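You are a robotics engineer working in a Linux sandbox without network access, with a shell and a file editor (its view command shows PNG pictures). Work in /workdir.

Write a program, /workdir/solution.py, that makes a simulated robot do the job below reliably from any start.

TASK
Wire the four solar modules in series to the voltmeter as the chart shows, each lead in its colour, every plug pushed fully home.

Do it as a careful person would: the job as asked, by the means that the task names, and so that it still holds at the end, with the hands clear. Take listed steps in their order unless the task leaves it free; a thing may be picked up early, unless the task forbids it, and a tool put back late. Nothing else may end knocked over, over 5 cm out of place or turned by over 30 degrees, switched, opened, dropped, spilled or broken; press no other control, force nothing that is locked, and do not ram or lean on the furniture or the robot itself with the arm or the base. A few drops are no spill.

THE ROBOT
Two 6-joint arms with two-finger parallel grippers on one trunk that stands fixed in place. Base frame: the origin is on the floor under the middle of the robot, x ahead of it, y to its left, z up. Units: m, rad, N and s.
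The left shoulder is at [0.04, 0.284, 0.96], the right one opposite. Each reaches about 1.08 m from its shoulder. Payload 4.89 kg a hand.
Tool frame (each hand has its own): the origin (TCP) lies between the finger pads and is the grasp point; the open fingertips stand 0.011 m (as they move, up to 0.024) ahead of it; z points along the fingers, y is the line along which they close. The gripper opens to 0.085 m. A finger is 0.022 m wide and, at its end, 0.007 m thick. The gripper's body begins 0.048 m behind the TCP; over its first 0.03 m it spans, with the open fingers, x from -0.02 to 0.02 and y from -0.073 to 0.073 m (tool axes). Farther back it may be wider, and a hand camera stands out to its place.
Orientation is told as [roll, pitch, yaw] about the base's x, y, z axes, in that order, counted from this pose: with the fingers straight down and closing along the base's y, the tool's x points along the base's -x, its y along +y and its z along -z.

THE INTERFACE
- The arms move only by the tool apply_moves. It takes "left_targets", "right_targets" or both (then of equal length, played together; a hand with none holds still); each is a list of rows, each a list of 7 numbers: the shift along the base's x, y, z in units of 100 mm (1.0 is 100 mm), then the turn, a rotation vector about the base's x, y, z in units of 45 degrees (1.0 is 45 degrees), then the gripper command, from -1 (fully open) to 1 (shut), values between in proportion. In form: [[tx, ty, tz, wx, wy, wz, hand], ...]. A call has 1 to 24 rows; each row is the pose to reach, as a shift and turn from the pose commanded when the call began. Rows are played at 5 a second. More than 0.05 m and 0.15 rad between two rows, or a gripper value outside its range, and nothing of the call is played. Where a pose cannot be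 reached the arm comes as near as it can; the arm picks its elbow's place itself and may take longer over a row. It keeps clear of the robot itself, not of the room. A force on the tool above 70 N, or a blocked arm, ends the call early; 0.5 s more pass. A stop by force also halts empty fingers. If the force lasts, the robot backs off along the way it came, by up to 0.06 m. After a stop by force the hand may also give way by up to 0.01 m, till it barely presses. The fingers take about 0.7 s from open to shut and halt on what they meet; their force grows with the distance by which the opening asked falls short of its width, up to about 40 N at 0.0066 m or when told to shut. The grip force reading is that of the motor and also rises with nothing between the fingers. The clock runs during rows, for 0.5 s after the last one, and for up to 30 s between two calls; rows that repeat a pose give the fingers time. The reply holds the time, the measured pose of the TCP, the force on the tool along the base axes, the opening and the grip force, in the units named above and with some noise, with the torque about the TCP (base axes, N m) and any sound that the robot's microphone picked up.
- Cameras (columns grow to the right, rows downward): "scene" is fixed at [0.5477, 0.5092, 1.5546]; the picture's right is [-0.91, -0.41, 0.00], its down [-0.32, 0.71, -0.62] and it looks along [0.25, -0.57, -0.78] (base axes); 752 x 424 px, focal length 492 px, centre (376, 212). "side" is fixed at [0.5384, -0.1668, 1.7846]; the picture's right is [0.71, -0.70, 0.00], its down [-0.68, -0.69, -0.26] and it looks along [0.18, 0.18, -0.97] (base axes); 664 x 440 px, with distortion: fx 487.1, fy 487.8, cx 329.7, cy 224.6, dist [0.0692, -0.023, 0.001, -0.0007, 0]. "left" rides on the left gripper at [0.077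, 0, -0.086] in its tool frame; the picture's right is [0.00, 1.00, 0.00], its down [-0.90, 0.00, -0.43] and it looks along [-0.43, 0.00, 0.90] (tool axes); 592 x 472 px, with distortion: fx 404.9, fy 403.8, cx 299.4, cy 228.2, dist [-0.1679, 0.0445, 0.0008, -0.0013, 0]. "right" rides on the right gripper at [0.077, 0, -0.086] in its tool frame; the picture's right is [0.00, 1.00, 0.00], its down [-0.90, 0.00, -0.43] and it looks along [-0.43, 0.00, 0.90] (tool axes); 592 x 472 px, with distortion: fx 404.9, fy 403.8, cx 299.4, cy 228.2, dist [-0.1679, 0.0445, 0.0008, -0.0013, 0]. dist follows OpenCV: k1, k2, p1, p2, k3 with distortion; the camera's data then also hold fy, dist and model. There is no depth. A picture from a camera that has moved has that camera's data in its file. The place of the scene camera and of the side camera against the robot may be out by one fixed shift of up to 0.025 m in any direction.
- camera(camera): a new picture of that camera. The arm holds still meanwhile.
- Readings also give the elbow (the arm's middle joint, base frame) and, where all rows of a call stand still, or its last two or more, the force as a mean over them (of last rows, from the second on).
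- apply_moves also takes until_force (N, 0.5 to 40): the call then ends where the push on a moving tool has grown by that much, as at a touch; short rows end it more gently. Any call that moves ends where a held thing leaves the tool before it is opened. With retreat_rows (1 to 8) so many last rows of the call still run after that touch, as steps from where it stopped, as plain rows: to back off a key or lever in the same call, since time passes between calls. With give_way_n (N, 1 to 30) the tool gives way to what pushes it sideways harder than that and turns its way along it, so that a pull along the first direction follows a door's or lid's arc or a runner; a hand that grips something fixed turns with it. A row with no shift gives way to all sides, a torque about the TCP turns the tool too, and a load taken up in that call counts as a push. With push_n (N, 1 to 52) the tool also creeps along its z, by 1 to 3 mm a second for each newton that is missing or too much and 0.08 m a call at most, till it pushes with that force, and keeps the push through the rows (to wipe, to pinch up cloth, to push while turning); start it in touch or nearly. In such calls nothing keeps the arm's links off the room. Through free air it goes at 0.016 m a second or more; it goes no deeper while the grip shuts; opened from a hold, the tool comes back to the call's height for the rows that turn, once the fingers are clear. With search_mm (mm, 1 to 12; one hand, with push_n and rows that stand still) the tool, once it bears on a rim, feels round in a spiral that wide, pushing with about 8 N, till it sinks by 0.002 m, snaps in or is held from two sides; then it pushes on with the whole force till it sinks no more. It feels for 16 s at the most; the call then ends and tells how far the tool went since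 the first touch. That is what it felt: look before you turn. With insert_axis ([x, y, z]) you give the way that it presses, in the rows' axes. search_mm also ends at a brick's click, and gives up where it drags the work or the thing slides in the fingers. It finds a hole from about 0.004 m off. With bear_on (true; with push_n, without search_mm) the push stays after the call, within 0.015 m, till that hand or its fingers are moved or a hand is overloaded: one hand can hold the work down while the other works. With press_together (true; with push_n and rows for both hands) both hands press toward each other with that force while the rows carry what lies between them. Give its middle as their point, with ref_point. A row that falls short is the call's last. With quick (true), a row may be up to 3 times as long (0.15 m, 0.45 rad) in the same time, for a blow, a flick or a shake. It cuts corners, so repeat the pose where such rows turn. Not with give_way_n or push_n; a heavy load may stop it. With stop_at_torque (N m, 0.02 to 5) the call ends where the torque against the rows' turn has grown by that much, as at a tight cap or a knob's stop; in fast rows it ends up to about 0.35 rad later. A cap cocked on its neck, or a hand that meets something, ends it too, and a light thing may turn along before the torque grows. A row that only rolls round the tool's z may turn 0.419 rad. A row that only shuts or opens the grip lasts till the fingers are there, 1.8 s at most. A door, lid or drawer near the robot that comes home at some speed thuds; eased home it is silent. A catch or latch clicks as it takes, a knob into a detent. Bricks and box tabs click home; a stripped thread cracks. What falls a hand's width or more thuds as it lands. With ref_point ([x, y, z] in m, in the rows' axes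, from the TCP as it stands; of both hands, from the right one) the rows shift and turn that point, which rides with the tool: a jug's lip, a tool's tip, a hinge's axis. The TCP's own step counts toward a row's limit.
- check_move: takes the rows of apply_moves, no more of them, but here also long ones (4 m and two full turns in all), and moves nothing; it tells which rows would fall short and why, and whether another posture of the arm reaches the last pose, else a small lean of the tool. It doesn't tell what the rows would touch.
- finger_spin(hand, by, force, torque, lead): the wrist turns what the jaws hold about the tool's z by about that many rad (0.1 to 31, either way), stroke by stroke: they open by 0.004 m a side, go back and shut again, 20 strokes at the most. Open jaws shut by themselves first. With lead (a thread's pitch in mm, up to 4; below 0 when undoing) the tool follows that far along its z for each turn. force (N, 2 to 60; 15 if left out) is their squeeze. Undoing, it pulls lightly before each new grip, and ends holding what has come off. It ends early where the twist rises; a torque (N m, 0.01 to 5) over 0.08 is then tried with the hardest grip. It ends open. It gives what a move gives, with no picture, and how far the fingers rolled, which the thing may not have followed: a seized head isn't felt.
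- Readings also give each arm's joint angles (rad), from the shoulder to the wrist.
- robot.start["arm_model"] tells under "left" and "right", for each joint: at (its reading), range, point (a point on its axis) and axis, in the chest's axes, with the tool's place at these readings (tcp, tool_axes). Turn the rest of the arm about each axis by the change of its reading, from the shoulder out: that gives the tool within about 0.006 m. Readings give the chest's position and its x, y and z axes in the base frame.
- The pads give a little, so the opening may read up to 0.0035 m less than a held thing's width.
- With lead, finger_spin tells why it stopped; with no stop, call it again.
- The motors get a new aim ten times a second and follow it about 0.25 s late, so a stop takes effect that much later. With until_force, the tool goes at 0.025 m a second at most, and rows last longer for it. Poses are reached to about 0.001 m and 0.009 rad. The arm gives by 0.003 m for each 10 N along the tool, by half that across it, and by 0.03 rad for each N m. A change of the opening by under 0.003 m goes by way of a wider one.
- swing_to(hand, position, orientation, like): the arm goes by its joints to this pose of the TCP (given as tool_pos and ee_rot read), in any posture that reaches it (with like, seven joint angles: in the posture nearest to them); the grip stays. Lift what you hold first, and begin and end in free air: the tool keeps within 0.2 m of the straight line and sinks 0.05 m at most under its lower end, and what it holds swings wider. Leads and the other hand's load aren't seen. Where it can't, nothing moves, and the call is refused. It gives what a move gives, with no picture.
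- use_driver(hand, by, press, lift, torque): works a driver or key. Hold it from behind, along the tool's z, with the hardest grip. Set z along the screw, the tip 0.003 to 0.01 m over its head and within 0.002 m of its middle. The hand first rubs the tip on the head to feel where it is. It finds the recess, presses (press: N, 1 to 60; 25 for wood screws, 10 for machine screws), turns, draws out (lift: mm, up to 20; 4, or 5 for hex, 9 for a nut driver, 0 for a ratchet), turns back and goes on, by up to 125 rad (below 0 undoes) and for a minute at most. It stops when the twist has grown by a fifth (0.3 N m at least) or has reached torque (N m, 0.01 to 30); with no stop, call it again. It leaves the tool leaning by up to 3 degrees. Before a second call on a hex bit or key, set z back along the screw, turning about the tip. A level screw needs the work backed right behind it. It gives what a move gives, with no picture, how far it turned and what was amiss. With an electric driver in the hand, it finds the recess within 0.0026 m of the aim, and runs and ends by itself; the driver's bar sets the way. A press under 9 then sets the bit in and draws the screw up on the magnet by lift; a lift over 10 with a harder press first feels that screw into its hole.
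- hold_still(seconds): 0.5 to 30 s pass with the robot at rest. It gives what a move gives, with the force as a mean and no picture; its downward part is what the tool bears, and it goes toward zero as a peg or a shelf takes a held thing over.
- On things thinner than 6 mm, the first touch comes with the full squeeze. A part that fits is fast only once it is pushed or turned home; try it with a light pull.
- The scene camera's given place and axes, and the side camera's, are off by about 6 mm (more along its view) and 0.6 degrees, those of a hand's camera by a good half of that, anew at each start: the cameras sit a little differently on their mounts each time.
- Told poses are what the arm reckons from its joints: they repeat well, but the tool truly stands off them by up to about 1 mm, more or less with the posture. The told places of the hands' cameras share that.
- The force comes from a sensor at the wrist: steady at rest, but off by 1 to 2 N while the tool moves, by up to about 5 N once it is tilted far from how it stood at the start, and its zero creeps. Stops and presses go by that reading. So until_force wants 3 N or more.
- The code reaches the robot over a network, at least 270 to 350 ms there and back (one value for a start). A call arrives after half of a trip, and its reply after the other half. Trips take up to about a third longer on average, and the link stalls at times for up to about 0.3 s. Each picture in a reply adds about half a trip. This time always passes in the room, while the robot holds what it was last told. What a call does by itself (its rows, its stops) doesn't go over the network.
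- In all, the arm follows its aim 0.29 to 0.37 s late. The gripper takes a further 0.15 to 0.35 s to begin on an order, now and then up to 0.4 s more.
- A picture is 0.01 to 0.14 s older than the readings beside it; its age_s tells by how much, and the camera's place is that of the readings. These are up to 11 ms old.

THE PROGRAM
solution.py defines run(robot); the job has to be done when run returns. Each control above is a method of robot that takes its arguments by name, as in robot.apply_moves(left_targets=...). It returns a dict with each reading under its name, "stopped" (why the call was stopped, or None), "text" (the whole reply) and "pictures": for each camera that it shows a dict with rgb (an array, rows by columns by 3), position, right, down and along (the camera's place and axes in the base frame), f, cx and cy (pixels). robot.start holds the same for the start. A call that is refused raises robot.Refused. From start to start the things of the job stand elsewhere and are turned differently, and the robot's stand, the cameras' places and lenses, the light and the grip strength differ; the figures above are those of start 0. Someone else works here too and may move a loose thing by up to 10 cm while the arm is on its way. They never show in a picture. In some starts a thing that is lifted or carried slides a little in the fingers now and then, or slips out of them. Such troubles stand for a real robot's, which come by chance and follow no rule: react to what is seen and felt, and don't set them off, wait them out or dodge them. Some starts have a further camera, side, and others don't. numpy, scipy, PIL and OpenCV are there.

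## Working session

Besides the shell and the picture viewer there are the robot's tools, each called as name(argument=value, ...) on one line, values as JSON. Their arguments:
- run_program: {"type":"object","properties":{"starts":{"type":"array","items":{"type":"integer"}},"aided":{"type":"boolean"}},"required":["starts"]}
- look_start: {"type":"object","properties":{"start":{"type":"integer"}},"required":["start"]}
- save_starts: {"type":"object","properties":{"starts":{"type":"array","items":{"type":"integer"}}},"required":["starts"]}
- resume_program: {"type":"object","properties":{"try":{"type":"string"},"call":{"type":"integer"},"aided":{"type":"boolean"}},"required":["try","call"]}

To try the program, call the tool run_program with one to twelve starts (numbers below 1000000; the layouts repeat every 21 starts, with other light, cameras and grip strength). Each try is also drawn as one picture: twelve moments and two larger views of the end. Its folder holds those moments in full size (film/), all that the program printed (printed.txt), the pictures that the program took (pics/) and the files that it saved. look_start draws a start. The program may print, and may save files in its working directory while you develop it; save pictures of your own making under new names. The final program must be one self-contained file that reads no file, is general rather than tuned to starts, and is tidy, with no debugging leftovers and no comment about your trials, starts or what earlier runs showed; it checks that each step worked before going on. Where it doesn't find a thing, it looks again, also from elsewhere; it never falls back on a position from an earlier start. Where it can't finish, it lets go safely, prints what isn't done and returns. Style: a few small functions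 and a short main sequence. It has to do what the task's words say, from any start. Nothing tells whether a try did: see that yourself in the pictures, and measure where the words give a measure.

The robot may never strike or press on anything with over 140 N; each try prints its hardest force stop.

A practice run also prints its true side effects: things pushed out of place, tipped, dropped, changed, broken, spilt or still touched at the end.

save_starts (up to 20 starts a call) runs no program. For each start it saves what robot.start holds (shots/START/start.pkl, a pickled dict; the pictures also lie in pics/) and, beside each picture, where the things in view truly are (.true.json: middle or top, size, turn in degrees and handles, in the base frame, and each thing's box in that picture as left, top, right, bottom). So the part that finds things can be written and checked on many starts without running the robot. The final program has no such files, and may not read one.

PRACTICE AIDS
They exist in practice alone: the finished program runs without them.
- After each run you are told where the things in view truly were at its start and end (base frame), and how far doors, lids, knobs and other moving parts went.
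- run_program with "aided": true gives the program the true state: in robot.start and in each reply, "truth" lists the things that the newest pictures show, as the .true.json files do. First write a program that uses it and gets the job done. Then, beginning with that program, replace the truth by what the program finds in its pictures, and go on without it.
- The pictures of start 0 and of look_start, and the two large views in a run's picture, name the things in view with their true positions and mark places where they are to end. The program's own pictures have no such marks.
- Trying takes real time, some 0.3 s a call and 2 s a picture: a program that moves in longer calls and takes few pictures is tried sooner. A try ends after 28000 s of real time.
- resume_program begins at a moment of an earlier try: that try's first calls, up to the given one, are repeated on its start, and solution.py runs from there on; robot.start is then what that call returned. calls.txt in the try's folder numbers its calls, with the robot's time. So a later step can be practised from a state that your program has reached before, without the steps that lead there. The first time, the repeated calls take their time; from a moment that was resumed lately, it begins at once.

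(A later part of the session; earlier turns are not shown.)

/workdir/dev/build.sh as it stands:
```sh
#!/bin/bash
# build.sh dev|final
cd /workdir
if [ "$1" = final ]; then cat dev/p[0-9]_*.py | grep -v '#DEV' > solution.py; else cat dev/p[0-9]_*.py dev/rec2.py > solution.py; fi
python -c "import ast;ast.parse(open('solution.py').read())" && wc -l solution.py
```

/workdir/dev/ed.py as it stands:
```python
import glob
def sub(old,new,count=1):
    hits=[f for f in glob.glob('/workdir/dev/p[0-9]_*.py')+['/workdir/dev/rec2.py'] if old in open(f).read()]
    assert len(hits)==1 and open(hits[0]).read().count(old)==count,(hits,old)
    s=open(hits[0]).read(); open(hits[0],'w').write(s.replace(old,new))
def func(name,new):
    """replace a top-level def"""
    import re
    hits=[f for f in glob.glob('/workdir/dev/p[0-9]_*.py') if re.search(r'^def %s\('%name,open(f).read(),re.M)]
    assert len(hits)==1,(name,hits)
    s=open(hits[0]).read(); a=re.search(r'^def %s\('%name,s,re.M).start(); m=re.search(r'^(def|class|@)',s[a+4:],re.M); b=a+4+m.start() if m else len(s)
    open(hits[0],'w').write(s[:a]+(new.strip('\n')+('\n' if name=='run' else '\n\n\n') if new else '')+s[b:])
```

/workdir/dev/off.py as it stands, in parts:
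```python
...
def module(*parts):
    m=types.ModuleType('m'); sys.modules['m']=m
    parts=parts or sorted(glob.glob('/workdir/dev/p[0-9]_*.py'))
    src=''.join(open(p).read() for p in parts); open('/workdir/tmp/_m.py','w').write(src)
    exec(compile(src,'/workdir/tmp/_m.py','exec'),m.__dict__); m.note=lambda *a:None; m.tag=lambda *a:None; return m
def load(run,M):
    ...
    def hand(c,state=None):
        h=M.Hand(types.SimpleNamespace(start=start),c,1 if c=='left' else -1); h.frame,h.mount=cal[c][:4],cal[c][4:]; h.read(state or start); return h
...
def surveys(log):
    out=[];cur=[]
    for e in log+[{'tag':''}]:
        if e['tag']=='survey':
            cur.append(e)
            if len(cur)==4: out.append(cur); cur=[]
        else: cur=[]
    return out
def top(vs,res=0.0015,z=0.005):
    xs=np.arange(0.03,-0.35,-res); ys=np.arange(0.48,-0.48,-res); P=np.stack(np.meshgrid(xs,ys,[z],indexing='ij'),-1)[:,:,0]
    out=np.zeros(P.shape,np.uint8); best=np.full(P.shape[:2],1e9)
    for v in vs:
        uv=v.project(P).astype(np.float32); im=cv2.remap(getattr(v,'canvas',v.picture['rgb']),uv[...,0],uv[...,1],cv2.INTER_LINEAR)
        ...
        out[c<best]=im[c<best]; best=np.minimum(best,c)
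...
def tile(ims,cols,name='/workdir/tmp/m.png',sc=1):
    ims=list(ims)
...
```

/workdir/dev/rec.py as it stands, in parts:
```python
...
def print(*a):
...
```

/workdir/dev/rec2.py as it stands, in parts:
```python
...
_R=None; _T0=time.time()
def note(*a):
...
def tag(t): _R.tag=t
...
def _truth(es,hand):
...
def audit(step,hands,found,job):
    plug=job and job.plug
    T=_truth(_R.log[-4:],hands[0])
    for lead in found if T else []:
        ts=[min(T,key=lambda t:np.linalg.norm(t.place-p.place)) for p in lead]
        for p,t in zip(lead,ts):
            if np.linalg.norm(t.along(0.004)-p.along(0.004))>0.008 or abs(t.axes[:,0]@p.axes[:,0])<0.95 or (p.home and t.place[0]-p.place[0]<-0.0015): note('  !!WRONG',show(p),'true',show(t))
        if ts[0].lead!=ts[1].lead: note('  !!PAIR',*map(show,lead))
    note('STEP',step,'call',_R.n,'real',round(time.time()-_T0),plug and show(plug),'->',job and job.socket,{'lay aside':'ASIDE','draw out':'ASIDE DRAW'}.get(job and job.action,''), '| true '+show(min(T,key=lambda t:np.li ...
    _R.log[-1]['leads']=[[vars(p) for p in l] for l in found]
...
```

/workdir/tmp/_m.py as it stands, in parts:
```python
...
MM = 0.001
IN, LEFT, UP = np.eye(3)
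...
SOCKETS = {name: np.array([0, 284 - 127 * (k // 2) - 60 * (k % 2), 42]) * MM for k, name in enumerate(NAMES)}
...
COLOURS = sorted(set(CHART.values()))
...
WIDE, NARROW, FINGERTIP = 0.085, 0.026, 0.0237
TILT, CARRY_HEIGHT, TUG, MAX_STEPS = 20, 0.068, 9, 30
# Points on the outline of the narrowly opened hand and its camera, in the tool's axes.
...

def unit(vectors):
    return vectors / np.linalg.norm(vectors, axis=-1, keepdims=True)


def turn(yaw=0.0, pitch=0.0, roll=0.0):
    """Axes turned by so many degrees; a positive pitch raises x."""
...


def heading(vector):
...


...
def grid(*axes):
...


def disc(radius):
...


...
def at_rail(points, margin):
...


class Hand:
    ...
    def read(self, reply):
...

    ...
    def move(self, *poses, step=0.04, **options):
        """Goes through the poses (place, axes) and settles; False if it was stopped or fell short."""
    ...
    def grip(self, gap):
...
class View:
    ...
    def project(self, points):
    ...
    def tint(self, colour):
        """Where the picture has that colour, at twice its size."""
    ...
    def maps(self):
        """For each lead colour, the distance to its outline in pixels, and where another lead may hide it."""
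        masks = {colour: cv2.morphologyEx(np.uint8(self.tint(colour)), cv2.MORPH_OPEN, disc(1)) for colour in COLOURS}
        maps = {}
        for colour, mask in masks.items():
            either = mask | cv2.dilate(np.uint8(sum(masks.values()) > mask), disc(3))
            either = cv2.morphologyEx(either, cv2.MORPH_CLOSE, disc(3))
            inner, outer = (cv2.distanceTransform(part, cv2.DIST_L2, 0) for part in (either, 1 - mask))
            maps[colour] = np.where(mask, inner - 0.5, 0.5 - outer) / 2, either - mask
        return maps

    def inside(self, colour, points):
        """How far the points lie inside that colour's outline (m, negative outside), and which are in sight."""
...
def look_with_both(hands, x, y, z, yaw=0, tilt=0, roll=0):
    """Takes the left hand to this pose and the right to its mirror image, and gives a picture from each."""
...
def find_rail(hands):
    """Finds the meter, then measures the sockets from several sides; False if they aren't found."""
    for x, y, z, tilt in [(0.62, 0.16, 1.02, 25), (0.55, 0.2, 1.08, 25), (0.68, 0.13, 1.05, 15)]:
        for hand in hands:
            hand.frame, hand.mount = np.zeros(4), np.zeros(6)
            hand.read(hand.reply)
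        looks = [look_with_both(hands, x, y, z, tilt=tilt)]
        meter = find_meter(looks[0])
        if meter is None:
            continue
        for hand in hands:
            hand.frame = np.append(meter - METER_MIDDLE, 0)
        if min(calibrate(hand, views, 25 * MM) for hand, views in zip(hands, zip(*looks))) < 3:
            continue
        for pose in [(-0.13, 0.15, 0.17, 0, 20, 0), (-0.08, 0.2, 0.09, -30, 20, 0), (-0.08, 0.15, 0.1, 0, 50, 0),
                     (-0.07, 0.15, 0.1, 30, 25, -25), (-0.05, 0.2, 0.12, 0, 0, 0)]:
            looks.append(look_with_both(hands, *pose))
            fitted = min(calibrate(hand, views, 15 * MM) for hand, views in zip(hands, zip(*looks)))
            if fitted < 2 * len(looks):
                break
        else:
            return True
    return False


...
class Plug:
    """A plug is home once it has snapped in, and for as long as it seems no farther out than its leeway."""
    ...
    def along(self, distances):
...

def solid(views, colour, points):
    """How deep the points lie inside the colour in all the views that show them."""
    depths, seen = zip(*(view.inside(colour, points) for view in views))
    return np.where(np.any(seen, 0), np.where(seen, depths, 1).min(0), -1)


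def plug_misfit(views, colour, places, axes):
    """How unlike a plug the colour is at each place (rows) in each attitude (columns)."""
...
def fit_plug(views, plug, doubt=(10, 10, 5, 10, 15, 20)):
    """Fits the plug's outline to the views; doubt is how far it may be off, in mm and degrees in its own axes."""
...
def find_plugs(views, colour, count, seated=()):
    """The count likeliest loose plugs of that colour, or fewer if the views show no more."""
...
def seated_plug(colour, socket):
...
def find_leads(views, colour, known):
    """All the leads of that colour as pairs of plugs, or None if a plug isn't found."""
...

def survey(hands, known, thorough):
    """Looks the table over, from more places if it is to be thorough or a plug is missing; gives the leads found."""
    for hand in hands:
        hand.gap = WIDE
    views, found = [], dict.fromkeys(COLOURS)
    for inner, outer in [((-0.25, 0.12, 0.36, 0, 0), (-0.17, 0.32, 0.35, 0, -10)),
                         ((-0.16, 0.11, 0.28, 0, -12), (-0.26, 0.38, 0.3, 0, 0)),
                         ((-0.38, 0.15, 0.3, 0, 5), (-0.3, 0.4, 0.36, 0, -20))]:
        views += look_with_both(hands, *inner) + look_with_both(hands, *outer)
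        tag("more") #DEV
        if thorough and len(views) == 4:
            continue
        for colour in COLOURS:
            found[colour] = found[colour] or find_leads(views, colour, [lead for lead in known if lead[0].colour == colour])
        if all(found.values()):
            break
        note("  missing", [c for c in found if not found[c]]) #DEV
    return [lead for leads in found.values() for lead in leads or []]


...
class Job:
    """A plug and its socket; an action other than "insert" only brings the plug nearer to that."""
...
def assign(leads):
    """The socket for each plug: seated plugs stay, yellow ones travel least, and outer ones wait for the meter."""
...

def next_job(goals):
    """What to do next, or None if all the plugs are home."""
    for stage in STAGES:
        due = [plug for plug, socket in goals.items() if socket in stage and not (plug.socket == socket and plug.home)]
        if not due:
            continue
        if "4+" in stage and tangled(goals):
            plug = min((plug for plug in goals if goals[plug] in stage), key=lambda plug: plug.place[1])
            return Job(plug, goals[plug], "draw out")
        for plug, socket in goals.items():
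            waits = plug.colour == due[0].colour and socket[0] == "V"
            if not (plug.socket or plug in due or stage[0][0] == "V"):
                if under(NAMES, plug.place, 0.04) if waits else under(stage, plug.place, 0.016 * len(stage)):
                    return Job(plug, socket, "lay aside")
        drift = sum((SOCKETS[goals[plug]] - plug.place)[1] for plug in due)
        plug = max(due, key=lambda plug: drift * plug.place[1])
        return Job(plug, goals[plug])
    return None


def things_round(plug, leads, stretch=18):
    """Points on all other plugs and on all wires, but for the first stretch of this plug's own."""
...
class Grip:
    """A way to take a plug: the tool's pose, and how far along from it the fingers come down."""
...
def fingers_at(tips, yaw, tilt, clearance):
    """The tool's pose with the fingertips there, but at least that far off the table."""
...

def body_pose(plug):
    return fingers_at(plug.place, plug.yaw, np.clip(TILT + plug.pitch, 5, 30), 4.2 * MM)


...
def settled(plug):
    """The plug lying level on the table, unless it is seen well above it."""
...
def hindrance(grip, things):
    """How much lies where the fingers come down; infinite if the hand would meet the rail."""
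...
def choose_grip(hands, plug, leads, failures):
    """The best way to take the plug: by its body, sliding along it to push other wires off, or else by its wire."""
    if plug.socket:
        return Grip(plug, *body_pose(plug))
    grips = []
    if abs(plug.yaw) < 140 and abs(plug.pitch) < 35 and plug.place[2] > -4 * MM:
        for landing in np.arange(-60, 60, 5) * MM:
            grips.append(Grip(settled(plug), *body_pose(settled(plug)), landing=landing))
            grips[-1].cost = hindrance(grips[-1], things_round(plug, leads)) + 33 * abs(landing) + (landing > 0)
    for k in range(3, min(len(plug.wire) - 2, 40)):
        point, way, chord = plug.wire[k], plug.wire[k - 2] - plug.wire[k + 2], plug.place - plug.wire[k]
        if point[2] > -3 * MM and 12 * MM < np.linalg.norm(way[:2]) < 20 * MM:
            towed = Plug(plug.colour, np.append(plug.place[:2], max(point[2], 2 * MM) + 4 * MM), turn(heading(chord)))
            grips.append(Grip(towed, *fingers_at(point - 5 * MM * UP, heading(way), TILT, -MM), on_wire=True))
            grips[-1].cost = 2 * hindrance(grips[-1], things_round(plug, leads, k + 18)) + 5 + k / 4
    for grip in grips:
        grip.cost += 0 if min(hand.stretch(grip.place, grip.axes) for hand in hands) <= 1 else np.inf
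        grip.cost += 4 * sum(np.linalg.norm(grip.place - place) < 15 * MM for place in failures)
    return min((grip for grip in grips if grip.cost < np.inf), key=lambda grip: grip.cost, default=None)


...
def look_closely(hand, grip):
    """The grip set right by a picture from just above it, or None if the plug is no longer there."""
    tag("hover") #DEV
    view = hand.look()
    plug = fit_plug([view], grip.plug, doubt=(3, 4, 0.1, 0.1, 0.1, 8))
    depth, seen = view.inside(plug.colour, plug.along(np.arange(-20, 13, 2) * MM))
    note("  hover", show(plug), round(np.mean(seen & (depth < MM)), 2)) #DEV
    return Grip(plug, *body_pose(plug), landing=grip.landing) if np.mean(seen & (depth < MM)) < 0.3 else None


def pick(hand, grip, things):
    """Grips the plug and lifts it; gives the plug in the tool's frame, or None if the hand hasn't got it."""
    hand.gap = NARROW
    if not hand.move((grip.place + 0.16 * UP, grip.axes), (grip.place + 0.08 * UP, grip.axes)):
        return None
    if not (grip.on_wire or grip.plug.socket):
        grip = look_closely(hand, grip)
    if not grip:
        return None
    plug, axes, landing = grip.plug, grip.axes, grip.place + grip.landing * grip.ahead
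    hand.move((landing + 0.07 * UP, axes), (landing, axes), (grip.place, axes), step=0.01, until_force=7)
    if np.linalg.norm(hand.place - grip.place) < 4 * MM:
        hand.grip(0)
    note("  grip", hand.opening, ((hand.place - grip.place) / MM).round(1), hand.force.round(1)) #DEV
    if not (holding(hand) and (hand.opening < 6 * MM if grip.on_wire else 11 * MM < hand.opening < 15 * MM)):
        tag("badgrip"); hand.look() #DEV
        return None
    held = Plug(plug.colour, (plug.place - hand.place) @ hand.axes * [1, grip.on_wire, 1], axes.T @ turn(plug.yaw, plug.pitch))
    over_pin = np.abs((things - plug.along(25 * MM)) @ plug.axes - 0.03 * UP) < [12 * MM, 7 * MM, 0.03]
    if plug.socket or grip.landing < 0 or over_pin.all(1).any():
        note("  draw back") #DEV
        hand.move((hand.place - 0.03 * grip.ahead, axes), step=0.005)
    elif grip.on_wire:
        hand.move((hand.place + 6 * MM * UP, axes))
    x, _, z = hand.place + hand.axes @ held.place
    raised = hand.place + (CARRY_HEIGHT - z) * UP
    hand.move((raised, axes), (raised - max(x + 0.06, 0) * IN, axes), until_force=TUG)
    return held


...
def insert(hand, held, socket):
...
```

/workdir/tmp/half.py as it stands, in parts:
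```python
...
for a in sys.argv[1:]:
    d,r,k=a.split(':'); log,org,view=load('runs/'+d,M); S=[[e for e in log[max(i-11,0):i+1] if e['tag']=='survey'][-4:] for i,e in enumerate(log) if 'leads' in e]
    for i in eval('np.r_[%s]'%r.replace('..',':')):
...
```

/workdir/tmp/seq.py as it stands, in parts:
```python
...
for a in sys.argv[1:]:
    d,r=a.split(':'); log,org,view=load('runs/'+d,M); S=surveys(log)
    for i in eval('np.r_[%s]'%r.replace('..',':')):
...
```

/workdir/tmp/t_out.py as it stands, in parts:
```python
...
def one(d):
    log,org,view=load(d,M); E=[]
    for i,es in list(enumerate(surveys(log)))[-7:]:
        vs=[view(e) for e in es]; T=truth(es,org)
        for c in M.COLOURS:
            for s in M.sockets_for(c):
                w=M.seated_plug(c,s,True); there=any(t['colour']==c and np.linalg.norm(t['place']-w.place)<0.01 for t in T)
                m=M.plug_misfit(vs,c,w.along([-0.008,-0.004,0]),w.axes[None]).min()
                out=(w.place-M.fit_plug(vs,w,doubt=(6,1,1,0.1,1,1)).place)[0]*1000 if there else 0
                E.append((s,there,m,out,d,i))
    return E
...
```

View /workdir/tmp/m.png

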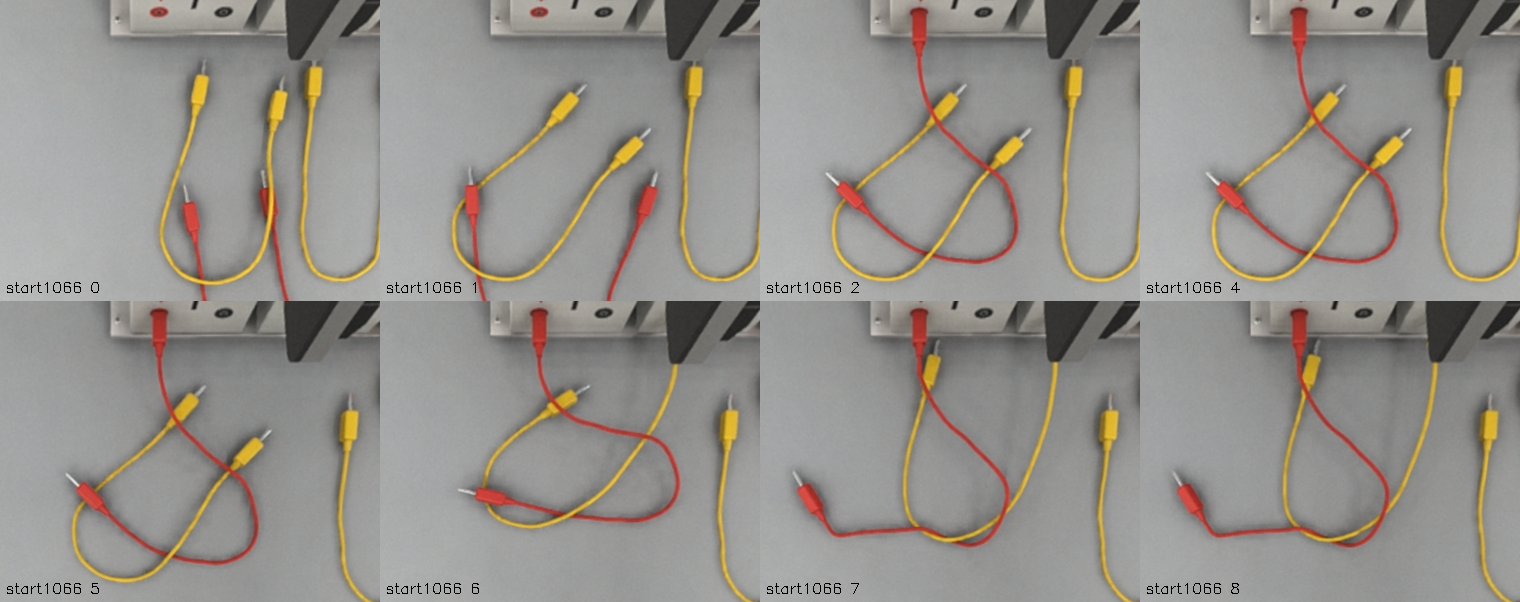

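```bash
cd /workdir && export OMP_NUM_THREADS=1 OPENBLAS_NUM_THREADS=1; cat >> dev/off.py <<'E'
def steps(log):
    out=[];cur=[]
    for e in log:
        if e['tag'] in('survey','more'): cur.append(e)
        if 'leads' in e: out.append(cur); cur=[]
    return out
def leads_of(M,es): return [tuple(M.Plug(p['colour'],p['place'],p['axes'],p['socket'],p['home'],wire=p['wire']) for p in l) for l in es[-1]['leads']]
def zoom(v,p,c,k=5,w=300):
    u=v.project(np.array(p)); A=np.array([[k,0,w/2-k*u[0]],[0,k,w/2-k*u[1]]]); im=cv2.warpAffine(v.picture['rgb'][...,::-1],A,(w,w),flags=cv2.INTER_CUBIC)
    B=A*[0.5,0.5,1]-[0,0,k/4]; m=cv2.warpAffine(np.float32(v.maps[c][0]),B,(w,w),borderValue=-5); h=cv2.warpAffine(np.float32(v.maps[c][1]),B,(w,w))
    im[h>0.5]=im[h>0.5]*0.7+np.array([76,0,0]); im[np.abs(m)<0.12]=(0,255,0); return im
E
python - <<'E'
import sys; sys.path.insert(0,'dev')
from off import *
M=module(); log,org,view=load('runs/011_start1066',M); S=steps(log); ims=[]
for i,p,yaw in[(6,[-0.069,0.255,0.0065],-60),(8,[-0.039,0.269,0.0065],-15)]:
    vs=[view(e) for e in S[i]]
    for n in(4,8,12):
        q=M.fit_plug(vs[:n],M.Plug('yellow',np.array(p),M.turn(yaw))); print(i,n,q.place*1000,q.yaw,q.pitch,M.plug_misfit(vs[:n],'yellow',q.place[None],q.axes[None]),M.solid(vs[:n],'yellow',q.along(np.arange(-12,13,4)*.001))*1000)
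        print([( (r.place*1000).round().tolist(),np.round(min(r.scores),1)) for r in M.find_plugs(vs[:n],'yellow',5,[M.seated_plug('yellow','2+')])])
    ims+=[zoom(v,p,'yellow') for v in vs[::2]]
log,org,view=load('runs/011_start1046',M); S=steps(log)
vs=[view(e) for e in S[5]]; print(len(vs)); ims+=[zoom(v,[-0.02,-0.387,0.0065],'black') for v in vs[1::2]]
tile(ims,6)
E
```

```text
6 4 [-70.85 258.55   7.02] -56.80354477073887 0.6734099721071464 [[2.91]] [ 0.09 -2.46 -1.88  1.77  5.13  6.7   3.17]
[([-59.0, 46.0, 7.0], np.float64(0.1)), ([-94.0, -105.0, 7.0], np.float64(0.1)), ([-138.0, -172.0, 6.0], np.float64(0.1)), ([-94.0, 90.0, 6.0], np.float64(0.1))]
6 8 [-70.66 258.62   6.76] -56.987803419514584 -0.6251024098994125 [[4.59]] [-0.01 -2.37 -1.86  1.75 -0.73 -1.55  1.2 ]
[([-59.0, 46.0, 7.0], np.float64(0.1)), ([-94.0, 90.0, 6.0], np.float64(0.1)), ([-94.0, -105.0, 7.0], np.float64(0.1)), ([-139.0, -172.0, 7.0], np.float64(0.2))]
6 12 [-70.72 258.57   6.87] -56.613030401403535 -1.3933156152219923 [[5.42]] [-0.03 -2.35 -1.82  0.08 -2.61 -1.55  1.18]
[([-94.0, 90.0, 7.0], np.float64(0.1)), ([-94.0, -105.0, 7.0], np.float64(0.2)), ([-59.0, 46.0, 7.0], np.float64(0.2)), ([-139.0, -172.0, 7.0], np.float64(0.2))]
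8 4 [-39.1  269.77   7.13] -14.563736111698685 0.49404883787690906 [[0.15]] [5.79 6.82 7.02 6.98 7.07 6.94 4.38]
[([-94.0, 90.0, 7.0], np.float64(0.1)), ([-139.0, -172.0, 6.0], np.float64(0.1)), ([-59.0, 46.0, 7.0], np.float64(0.1)), ([-94.0, -105.0, 7.0], np.float64(0.1)), ([-39.0, 270.0, 7.0], np.float64(0.2))]
8 8 [-39.27 269.77   7.15] -14.176815030529786 0.6896283683679457 [[3.21]] [ 2.81 -0.09 -1.93 -1.46  1.04  4.16  4.5 ]
[([-94.0, 90.0, 7.0], np.float64(0.1)), ([-94.0, -105.0, 7.0], np.float64(0.1)), ([-139.0, -172.0, 7.0], np.float64(0.1)), ([-59.0, 46.0, 7.0], np.float64(0.1))]
8 12 [-39.5  269.79   7.12] -14.215056229010296 -0.7491079514855129 [[3.7]] [ 0.27 -1.98 -1.89 -1.56  3.29  3.86  4.79]
[([-94.0, 90.0, 7.0], np.float64(0.1)), ([-59.0, 46.0, 7.0], np.float64(0.1)), ([-139.0, -172.0, 6.0], np.float64(0.2)), ([-94.0, -105.0, 7.0], np.float64(0.2))]
8
```

View /workdir/tmp/m.png

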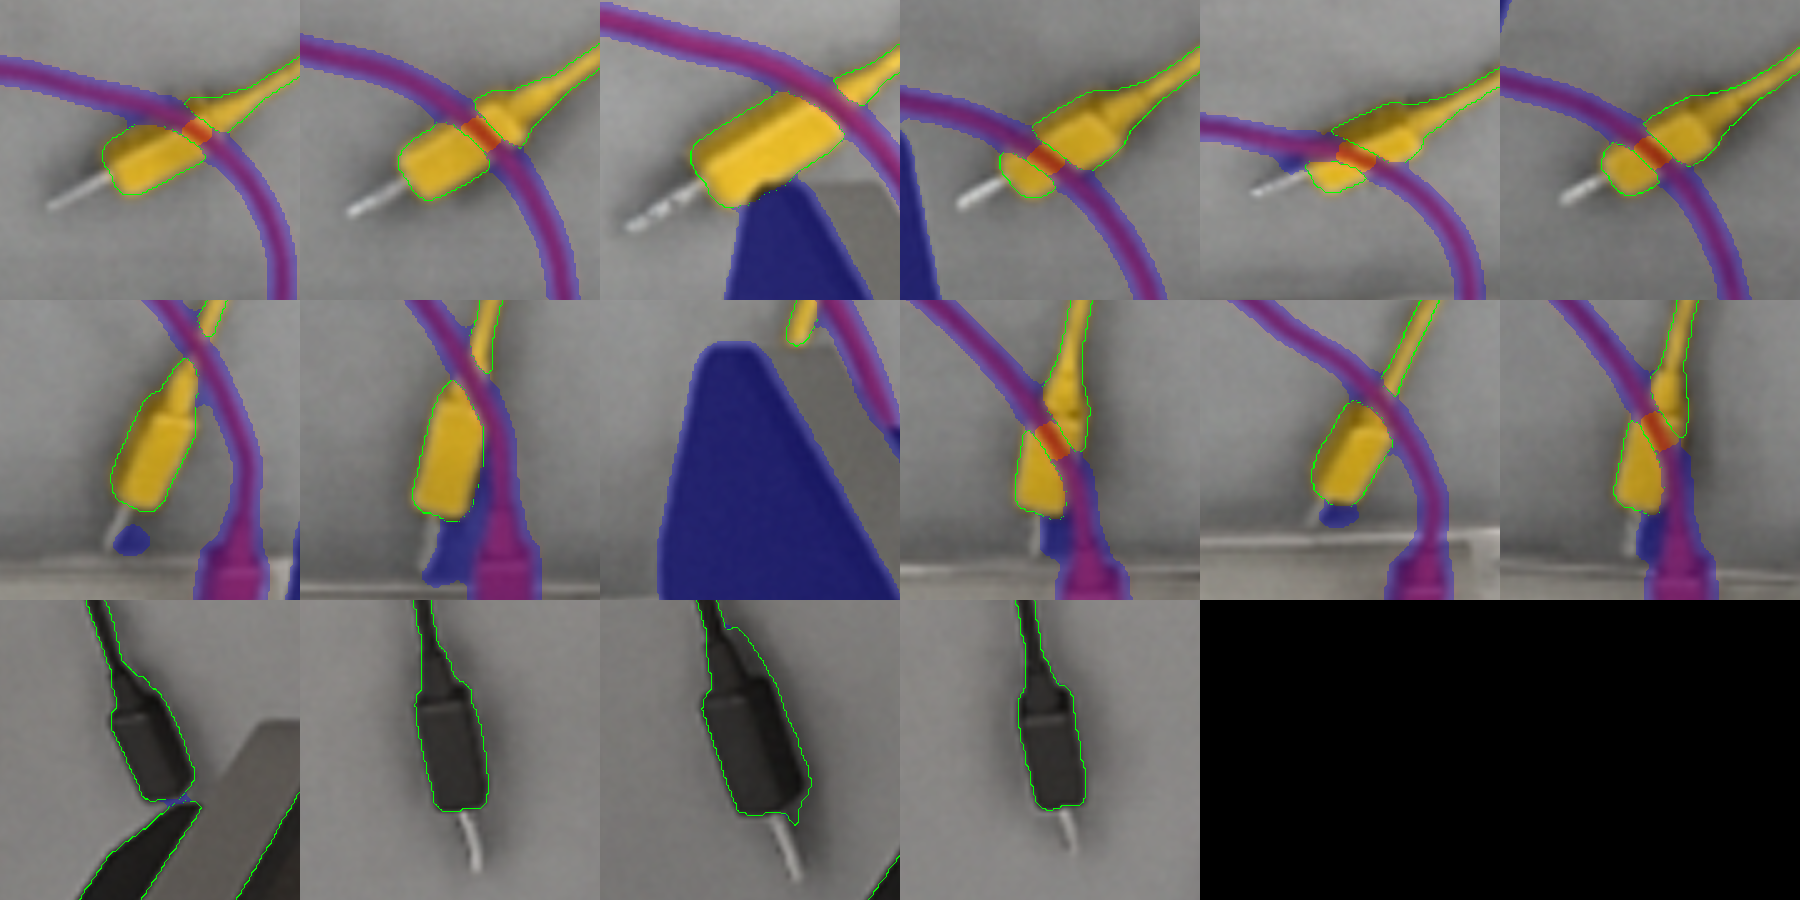

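```bash
cd /workdir && export OMP_NUM_THREADS=1 OPENBLAS_NUM_THREADS=1; python - <<'E'
import sys; sys.path.insert(0,'dev')
from off import *
M=module()
log,org,view=load('runs/011_start1046',M); S=steps(log)
vs=[view(e) for e in S[5]][:4]; MM=.001
places = M.grid(np.arange(-0.42, 0.1, 4 * MM), np.arange(-0.6, 0.6, 4 * MM), np.arange(7, 55, 9) * MM); places=places[~M.at_rail(places,0.012)]
d=M.solid(vs,'black',places); P=places[d>0.0035]; print(len(P)); print(np.unique(np.round(P[:,:2]/0.04).astype(int)*40,axis=0,return_counts=True))
ims=[]
for v in vs:
    im=v.picture['rgb'][...,::-1].copy()
    for u in v.project(P): cv2.circle(im,(int(u[0]),int(u[1])),1,(0,255,0),-1)
    ims.append(im)
log,org,view=load('runs/011_start1056',M); S=steps(log)
for i in(8,9,10,11):
    v=view(S[i][1]); P=np.stack(np.meshgrid(0.04-np.arange(472)*0.0007,0.14-np.arange(592)*0.0007,[0.01],indexing='ij'),-1)[:,:,0]
    uv=v.project(P).astype(np.float32); ims.append(cv2.remap(v.picture['rgb'],uv[...,0],uv[...,1],cv2.INTER_CUBIC)[...,::-1])
tile(ims,4,sc=0.75)
E
```

```text
71
(array([[ -40, -400],
       [ -40, -360],
       [ -40, -280],
       [   0, -400],
       [   0, -360],
       [   0, -280],
       [   0,  -80]]), array([29, 19,  6,  9,  1,  6,  1]))
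```

View /workdir/tmp/m.png

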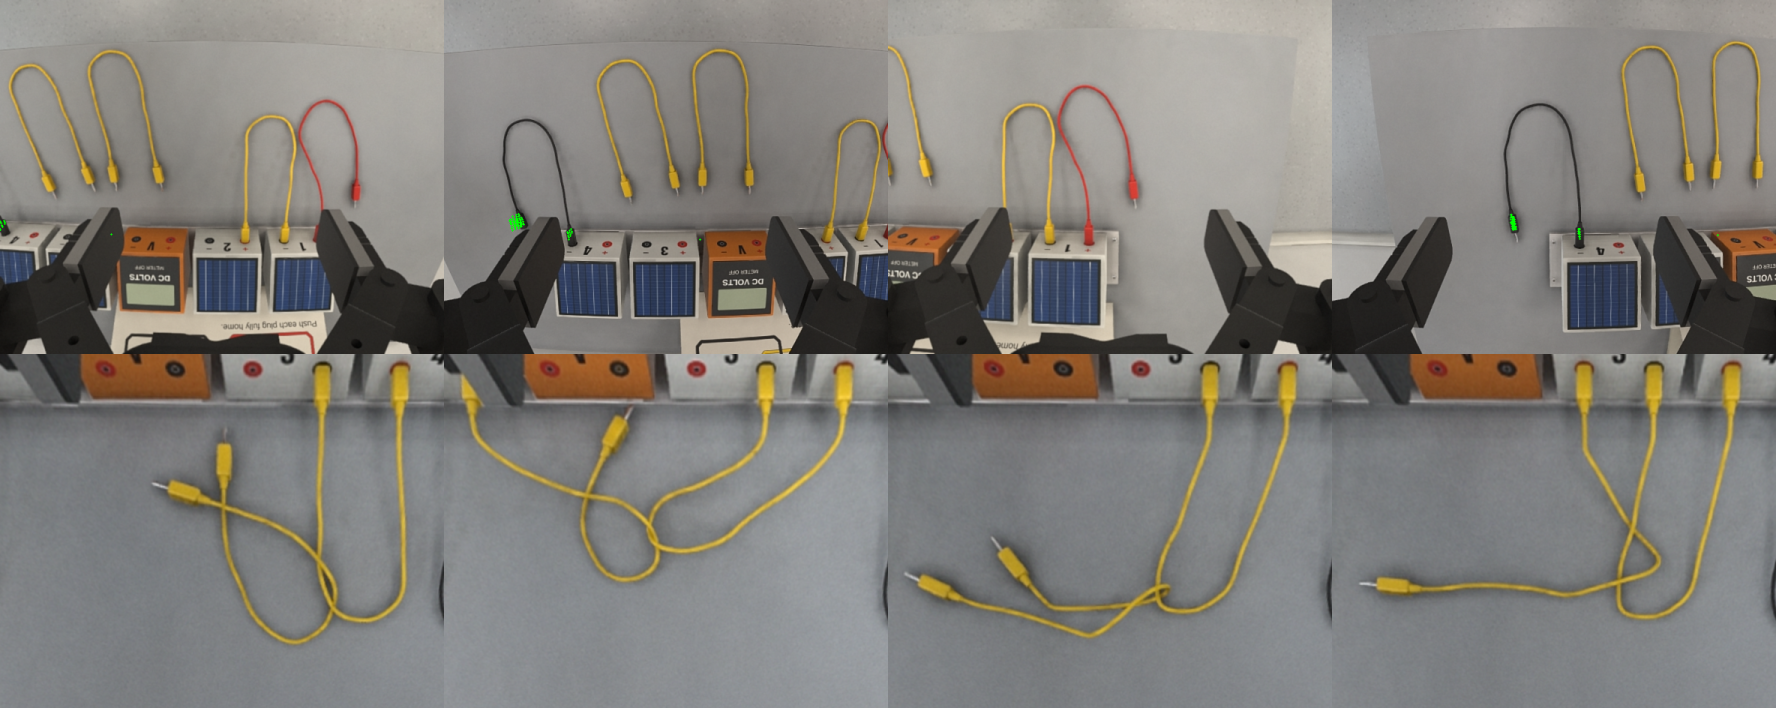

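```bash
cd /workdir && export OMP_NUM_THREADS=1 OPENBLAS_NUM_THREADS=1; python tmp/half.py 011_start1056:5..9:1 011_start1054:5..9:1 011_start1052:6..10:1
```

```text
(no output)
```

View /workdir/tmp/m.png

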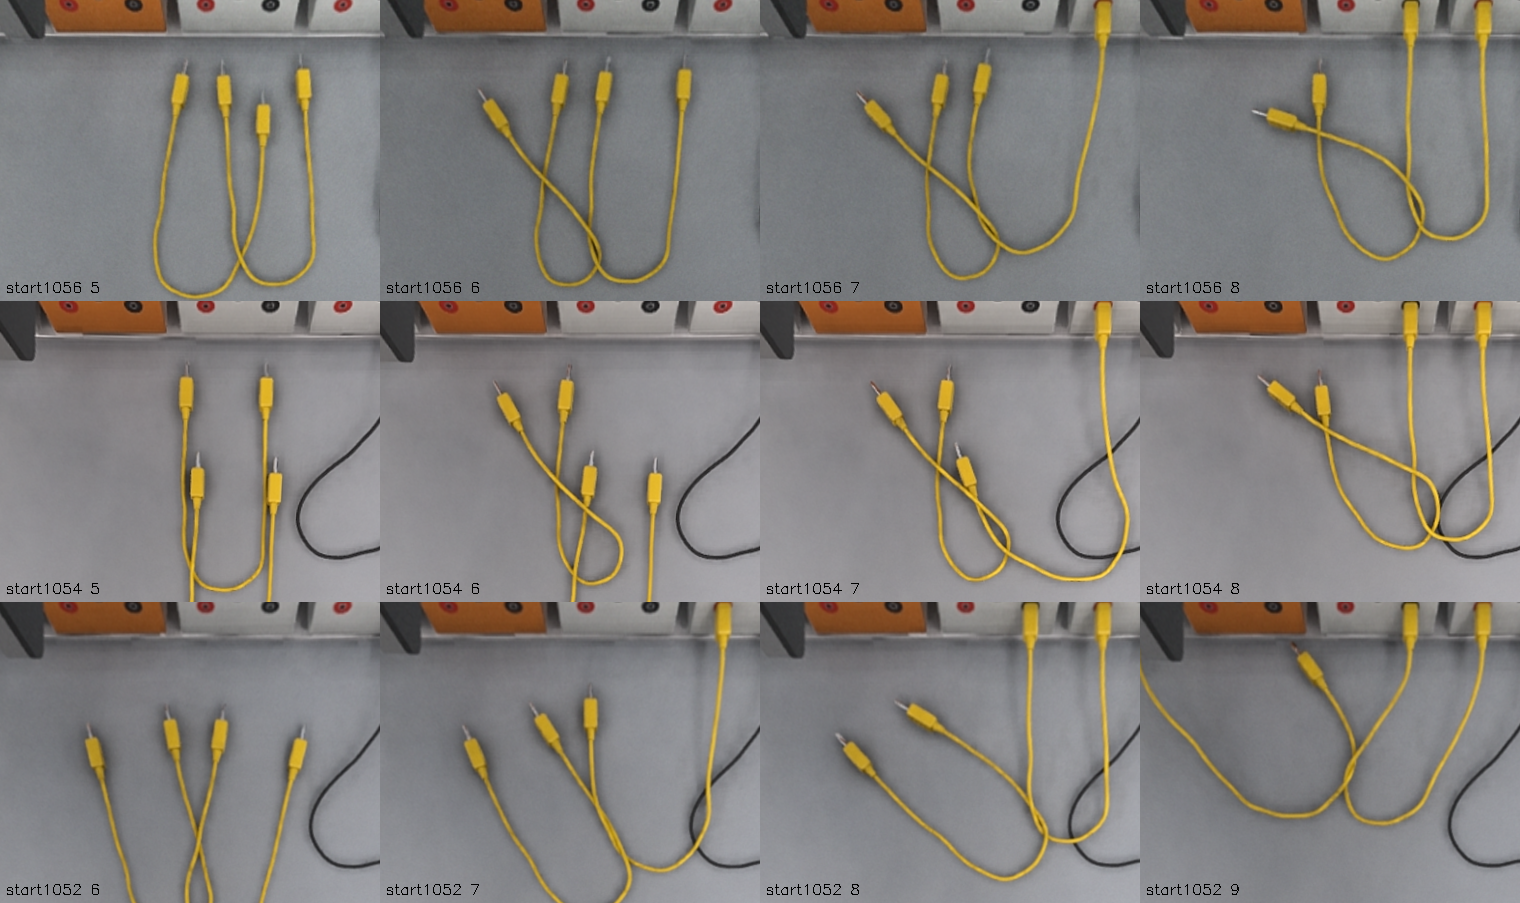

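```bash
cd /workdir && export OMP_NUM_THREADS=1 OPENBLAS_NUM_THREADS=1; python - <<'E'
import sys; sys.path.insert(0,'dev')
from ed import *
sub('''        masks = {colour: cv2.morphologyEx(np.uint8(self.tint(colour)), cv2.MORPH_OPEN, disc(1)) for colour in COLOURS}
        maps = {}
''','''        masks = {colour: cv2.morphologyEx(np.uint8(self.tint(colour)), cv2.MORPH_OPEN, disc(1)) for colour in COLOURS}
        # Red and yellow blur to a thin orange line where they cross.
        maps, blend = {}, cv2.morphologyEx(np.uint8(self.tint("orange")), cv2.MORPH_TOPHAT, disc(8))
''')
sub("np.uint8(sum(masks.values()) > mask)","np.uint8(sum(masks.values(), blend) > mask)")
func('solid','''
def solid(views, colour, points):
    """How deep the points lie inside the colour in the views that show them, leaving out the worst one in five."""
    depths, seen = zip(*(view.inside(colour, points) for view in views))
    depths, count = np.sort(np.where(seen, depths, 1), 0), np.sum(seen, 0)
    return np.where(count, np.take_along_axis(depths, count[None] // 5, 0)[0], -1)
''')
sub('''        drift = sum((SOCKETS[goals[plug]] - plug.place)[1] for plug in due)
        plug = max(due, key=lambda plug: drift * plug.place[1])
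        return Job(plug, goals[plug])
''','''        return first_of([Job(plug, goals[plug]) for plug in due])
''')
sub('''def next_job(goals):
''','''def first_of(jobs):
    """Of a lead's ends, the one with the shorter way, unless its wire would then cover the other."""
    def merit(job, other):
        socket = SOCKETS[job.socket]
        room = (other.plug.place - socket)[1] * np.sign(SOCKETS[other.socket] - socket)[1]
        return min(room, 0.04) - 0.05 * np.linalg.norm(job.plug.place - socket)

    return max(zip(jobs, jobs[::-1]), key=lambda pair: merit(*pair))[0]


def next_job(goals):
''')
sub('''def body_pose(plug):
    return fingers_at(plug.place, plug.yaw, np.clip(TILT + plug.pitch, 5, 30), 4.2 * MM)''','''def body_pose(plug, tilt=TILT):
    return fingers_at(plug.place, plug.yaw, np.clip(tilt + plug.pitch, 5, STEEP_TILT), 4.2 * MM)''')
sub("TILT, CARRY_HEIGHT, TUG, MAX_STEPS = 20, 0.068, 9, 30","TILT, STEEP_TILT, CARRY_HEIGHT, TUG, MAX_STEPS = 20, 32, 0.068, 9, 30")
sub('''        for landing in np.arange(-60, 60, 5) * MM:
            grips.append(Grip(settled(plug), *body_pose(settled(plug)), landing=landing))
            grips[-1].cost = hindrance(grips[-1], things_round(plug, leads)) + 33 * abs(landing) + (landing > 0)
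''','''        for landing, tilt in itertools.product(np.arange(-60, 60, 5) * MM, (TILT, STEEP_TILT)):
            grips.append(Grip(settled(plug), *body_pose(settled(plug), tilt), landing=landing))
            grips[-1].cost = hindrance(grips[-1], things_round(plug, leads)) + 33 * abs(landing) + (landing > 0) + 3 * (tilt > TILT)
''')
sub('''    return Grip(plug, *body_pose(plug), landing=grip.landing) if np.mean(seen & (depth < MM)) < 0.3 else None
''','''    if np.mean(seen & (depth < MM)) > 0.3:
        return None
    swing = turn(plug.yaw - grip.plug.yaw)
    return replace(grip, plug=plug, place=plug.place + swing @ (grip.place - grip.plug.place), axes=swing @ grip.axes)
''')
sub("hand.move((landing + 0.07 * UP, axes), (landing, axes)","hand.move((landing - 0.07 * axes[:, 2], axes), (landing, axes)")
E
cat > tmp/t_grip.py <<'E'
import sys; sys.path.insert(0,'dev')
from off import *
M=module(); ims=[]
for a in sys.argv[1:]:
    d,i,*n=a.split(':'); i=int(i); log,org,view=load('runs/'+d,M); S=steps(log); es=S[i][:int(n[0]) if n else 4]; vs=[view(e) for e in es]; hands=[view.hand(c) for c in('left','right')]
    known=leads_of(M,S[i])
    leads=sum([M.find_leads(vs,c,[l for l in known if l[0].colour==c]) or [] for c in M.COLOURS],[])
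    for l in leads:
        for p in l: p.home=bool(p.socket)
    job=M.next_job(M.assign(leads)); p=job.plug
    g=M.choose_grip(hands,p,leads,[]); print(a,len(leads),p.place*1000,round(p.yaw),np.round(getattr(p,'scores',0),2),job.socket,job.action,g and (g.on_wire,g.landing,round(g.cost,1),g.tips*1000,M.heading(g.ahead).round(),np.degrees(np.arccos(-g.axes[2,2])).round()))
    im,px=top(vs[:4],res=0.001,z=0.01)
    for q in M.things_round(p,leads): cv2.circle(im,px(q),1,(255,int(np.clip(q[2]*5000,0,255)),0),-1)
    if g:
        for s in(-1,1): cv2.line(im,px(g.tips+s*0.016*g.axes[:,1]+(min(g.landing,0)-0.011)*g.ahead),px(g.tips+s*0.016*g.axes[:,1]+(max(g.landing,0)+0.011)*g.ahead),(0,160,0),3)
    c=int(np.clip(px(p.place)[0],200,760)); ims.append(im[:300,c-200:c+200])
tile(ims,4)
E
python tmp/t_grip.py 011_start1066:6 011_start1066:6:12 011_start1066:7 011_start1066:8:8 011_start1066:9 011_start1066:10:12 011_start1056:9 011_start1052:9
```

```text
011_start1066:6 5 [-71.27 258.97   7.1 ] -56 [0.1  2.97] 1- insert (False, np.float64(-0.025), np.float64(0.8), array([-71.27, 258.97,   7.96]), np.float64(-56.0), np.float64(20.0))
011_start1066:6:12 5 [-70.59 258.48   6.74] -57 [0.13 2.98] 1- insert (False, np.float64(-0.025), np.float64(0.8), array([-70.59, 258.48,   7.96]), np.float64(-57.0), np.float64(20.0))
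011_start1066:7 5 [-39.14 269.77   7.14] -15 [0.15 3.12] 1- insert (False, np.float64(-0.005), np.float64(0.7), array([-39.14, 269.77,   7.96]), np.float64(-15.0), np.float64(20.0))
011_start1066:8:8 5 [-39.57 269.72   7.39] -14 [0.35 3.26] 1- insert (False, np.float64(-0.06), np.float64(2.1), array([-39.57, 269.72,   7.96]), np.float64(-14.0), np.float64(20.0))
011_start1066:9 5 [-28.04 265.79   6.72] 43 [0.4  2.16] 1- insert (True, 0.0, np.float64(5.8), array([-55.1 , 240.95,   4.89]), np.float64(43.0), np.float64(20.0))
011_start1066:10:12 5 [-27.98 265.99   6.67] 44 [0.33 1.8 ] 1- insert (True, 0.0, np.float64(12.2), array([-95.45, 163.55,  54.58]), np.float64(78.0), np.float64(20.0))
011_start1056:9 5 [-32.86 -18.73   7.16] -30 [0.1  2.29] 3+ insert (False, np.float64(0.0), np.float64(3.0), array([-32.86, -18.73,  10.03]), np.float64(-30.0), np.float64(32.0))
011_start1052:9 5 [-34.54 -59.96   7.65] 36 [0.08 2.32] 3+ insert (False, np.float64(0.0), np.float64(3.0), array([-34.54, -59.96,  10.03]), np.float64(36.0), np.float64(32.0))
```

View /workdir/tmp/m.png

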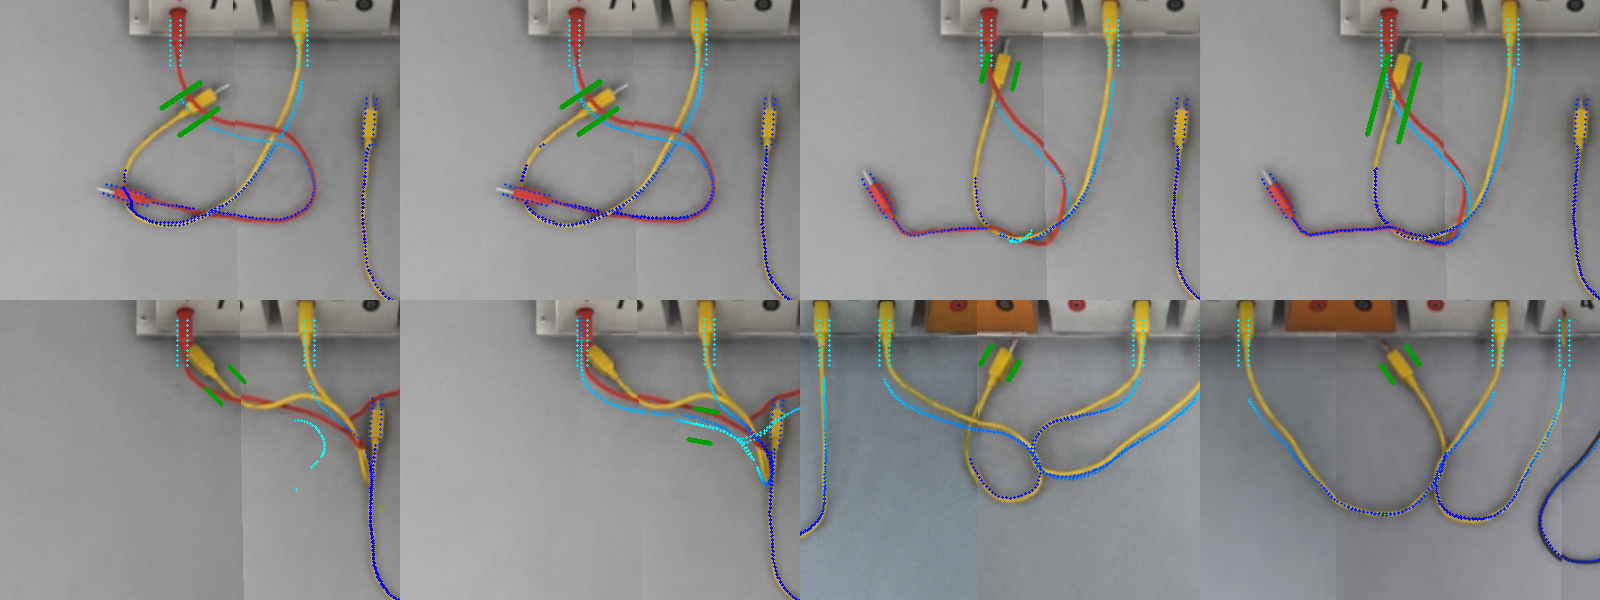

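```bash
cd /workdir && export OMP_NUM_THREADS=1 OPENBLAS_NUM_THREADS=1; python - <<'E'
import sys; sys.path.insert(0,'dev')
from ed import *
func('survey','''
def survey(hands, known, thorough):
    """Looks the table over, from more places if it is to be thorough or a plug is missing; gives the leads found."""
    for hand in hands:
        hand.gap = WIDE
    views, found = [], dict.fromkeys(COLOURS)
    for poses in TABLE_LOOKS:
        views += [view for pose in poses for view in look_with_both(hands, *pose)]
        tag("more") #DEV
        if thorough and poses is TABLE_LOOKS[0]:
            continue
        for colour in COLOURS:
            found[colour] = found[colour] or find_leads(views, colour, [lead for lead in known if lead[0].colour == colour])
        if all(found.values()):
            break
        note("  missing", [c for c in found if not found[c]]) #DEV
    return [lead for leads in found.values() for lead in leads or []]
''')
sub('''        for pose in [(-0.13, 0.15, 0.17, 0, 20, 0), (-0.08, 0.2, 0.09, -30, 20, 0), (-0.08, 0.15, 0.1, 0, 50, 0),
                     (-0.07, 0.15, 0.1, 30, 25, -25), (-0.05, 0.2, 0.12, 0, 0, 0)]:
''','''        for pose in RAIL_LOOKS:
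''')
sub('''

def unit(vectors):''','''
# Poses of the left hand to look from: x, y, z, yaw, tilt, roll. Each round over the table ends with the hands apart.
RAIL_LOOKS = [(-0.13, 0.15, 0.17, 0, 20), (-0.08, 0.2, 0.09, -30, 20), (-0.08, 0.15, 0.1, 0, 50),
              (-0.07, 0.15, 0.1, 30, 25, -25), (-0.05, 0.2, 0.12)]
TABLE_LOOKS = [[(-0.25, 0.12, 0.36), (-0.12, 0.2, 0.3, 0, -10), (-0.18, 0.34, 0.35, 0, -8)],
               [(-0.16, 0.11, 0.28, 0, -12), (-0.26, 0.38, 0.3)],
               [(-0.38, 0.15, 0.3, 0, 5), (-0.3, 0.4, 0.36, 0, -20)]]


def unit(vectors):''')
s=open('dev/off.py').read()
s+='''def surveys(log): return [[e for e in es if e['tag']=='survey'] for es in steps(log)]
'''
open('dev/off.py','w').write(s)
s=open('tmp/half.py').read()
s=s.replace("S=[[e for e in log[max(i-11,0):i+1] if e['tag']=='survey'][-4:] for i,e in enumerate(log) if 'leads' in e]","S=surveys(log)")
open('tmp/half.py','w').write(s)
sub("T=_truth(_R.log[-4:],hands[0])","T=_truth(_R.log[-6:],hands[0])")
E
sed -i 's/M.seated_plug(c,s,True)/M.seated_plug(c,s)/; s/\[-7:\]:/[::-2]:/' tmp/t_out.py; python tmp/t_out.py 'runs/010*' 2>&1 | head -10; python tmp/t_plugs.py 'runs/010*' | cut -c1-200 | tail -24; dev/build.sh dev
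```

```text
1+ 59 misfit [0.31 0.66] out [-1.96 -1.45 -1.   -0.26 -0.03] empty 9.22127135675212
1- 45 misfit [0.06 0.33] out [-1.05 -0.61 -0.32  0.11  0.44] empty 10.0
2+ 42 misfit [0.06 1.21] out [-1.69 -1.27 -0.81 -0.21  0.56] empty 10.0
2- 23 misfit [0.29 0.36] out [-0.98 -0.91 -0.49  0.14  0.3 ] empty 9.785664489667651
V+ 12 misfit [0.29 0.37] out [-1.13 -1.05 -0.79 -0.28 -0.16] empty 9.086280016168317
V- 11 misfit [1.8  2.07] out [0.12 0.43 1.24 2.6  2.74] empty 9.396324948069498
3+ 22 misfit [0.03 0.09] out [-1.6  -1.33 -1.03  0.33  0.62] empty 10.0
3- 31 misfit [0.25 0.36] out [-1.49 -0.95 -0.64 -0.05  0.6 ] empty 10.0
4+ 34 misfit [0.04 0.18] out [-1.43 -0.85 -0.51  0.11  0.37] empty 10.0
4- 52 misfit [0.9  2.16] out [-2.56 -1.96 -1.17 -0.56 -0.16] empty 8.050054571680512
runs/010_start29 3 yellow MISS [-138.   79.    6.] -18.0 0 (array([-140.,   78.,   10.]), -8, array([1.28, 2.83]))
runs/010_start38 1 black MISS [ -22. -387.    6.] 33.0 0 (array([ -25., -387.,   12.]), 28, array([0.04, 1.78]))
runs/010_start38 2 black MISS [ -22. -387.    6.] 33.0 0 (array([ -26., -387.,   13.]), 29, array([0.08, 1.78]))
531
[[ -1.34  -0.99  -3.65  -4.77 -19.78   0.01   1.23   1.03]
 [ -1.02  -0.5   -1.34  -1.36 -12.98   0.04   1.46   1.29]
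 [ -0.69  -0.09  -0.31  -0.65  -3.98   0.08   1.88   1.55]
 [ -0.21   0.4    0.31   0.23  -1.55   0.16   2.5    2.63]
 [  0.25   0.91   1.03   1.24   0.18   0.33   2.74   2.97]
 [  0.98   1.41   1.63   2.83   2.16   0.89   2.86   3.27]
 [  2.08   2.3    4.6    5.76   5.5    2.     3.13   3.39]]
144
[[ -1.39  -0.76  -4.63  -3.91 -15.72   0.     1.26   1.1 ]
 [ -0.93  -0.6   -4.46  -3.33 -12.98   0.03   1.42   1.33]
 [  0.03  -0.13  -3.86  -1.71  -8.15   0.18   1.59   2.4 ]
 [  0.76   0.4   -2.84  -0.35  -4.12   0.28   2.3    3.13]
 [  1.4    0.88  -1.79   0.68  -1.23   0.44   2.63   3.57]
 [  1.8    1.17  -1.16   1.29   1.28   0.6    2.8    3.78]
 [  2.05   1.23  -0.76   1.94   4.     0.67   2.84   3.81]]
870 solution.py
```

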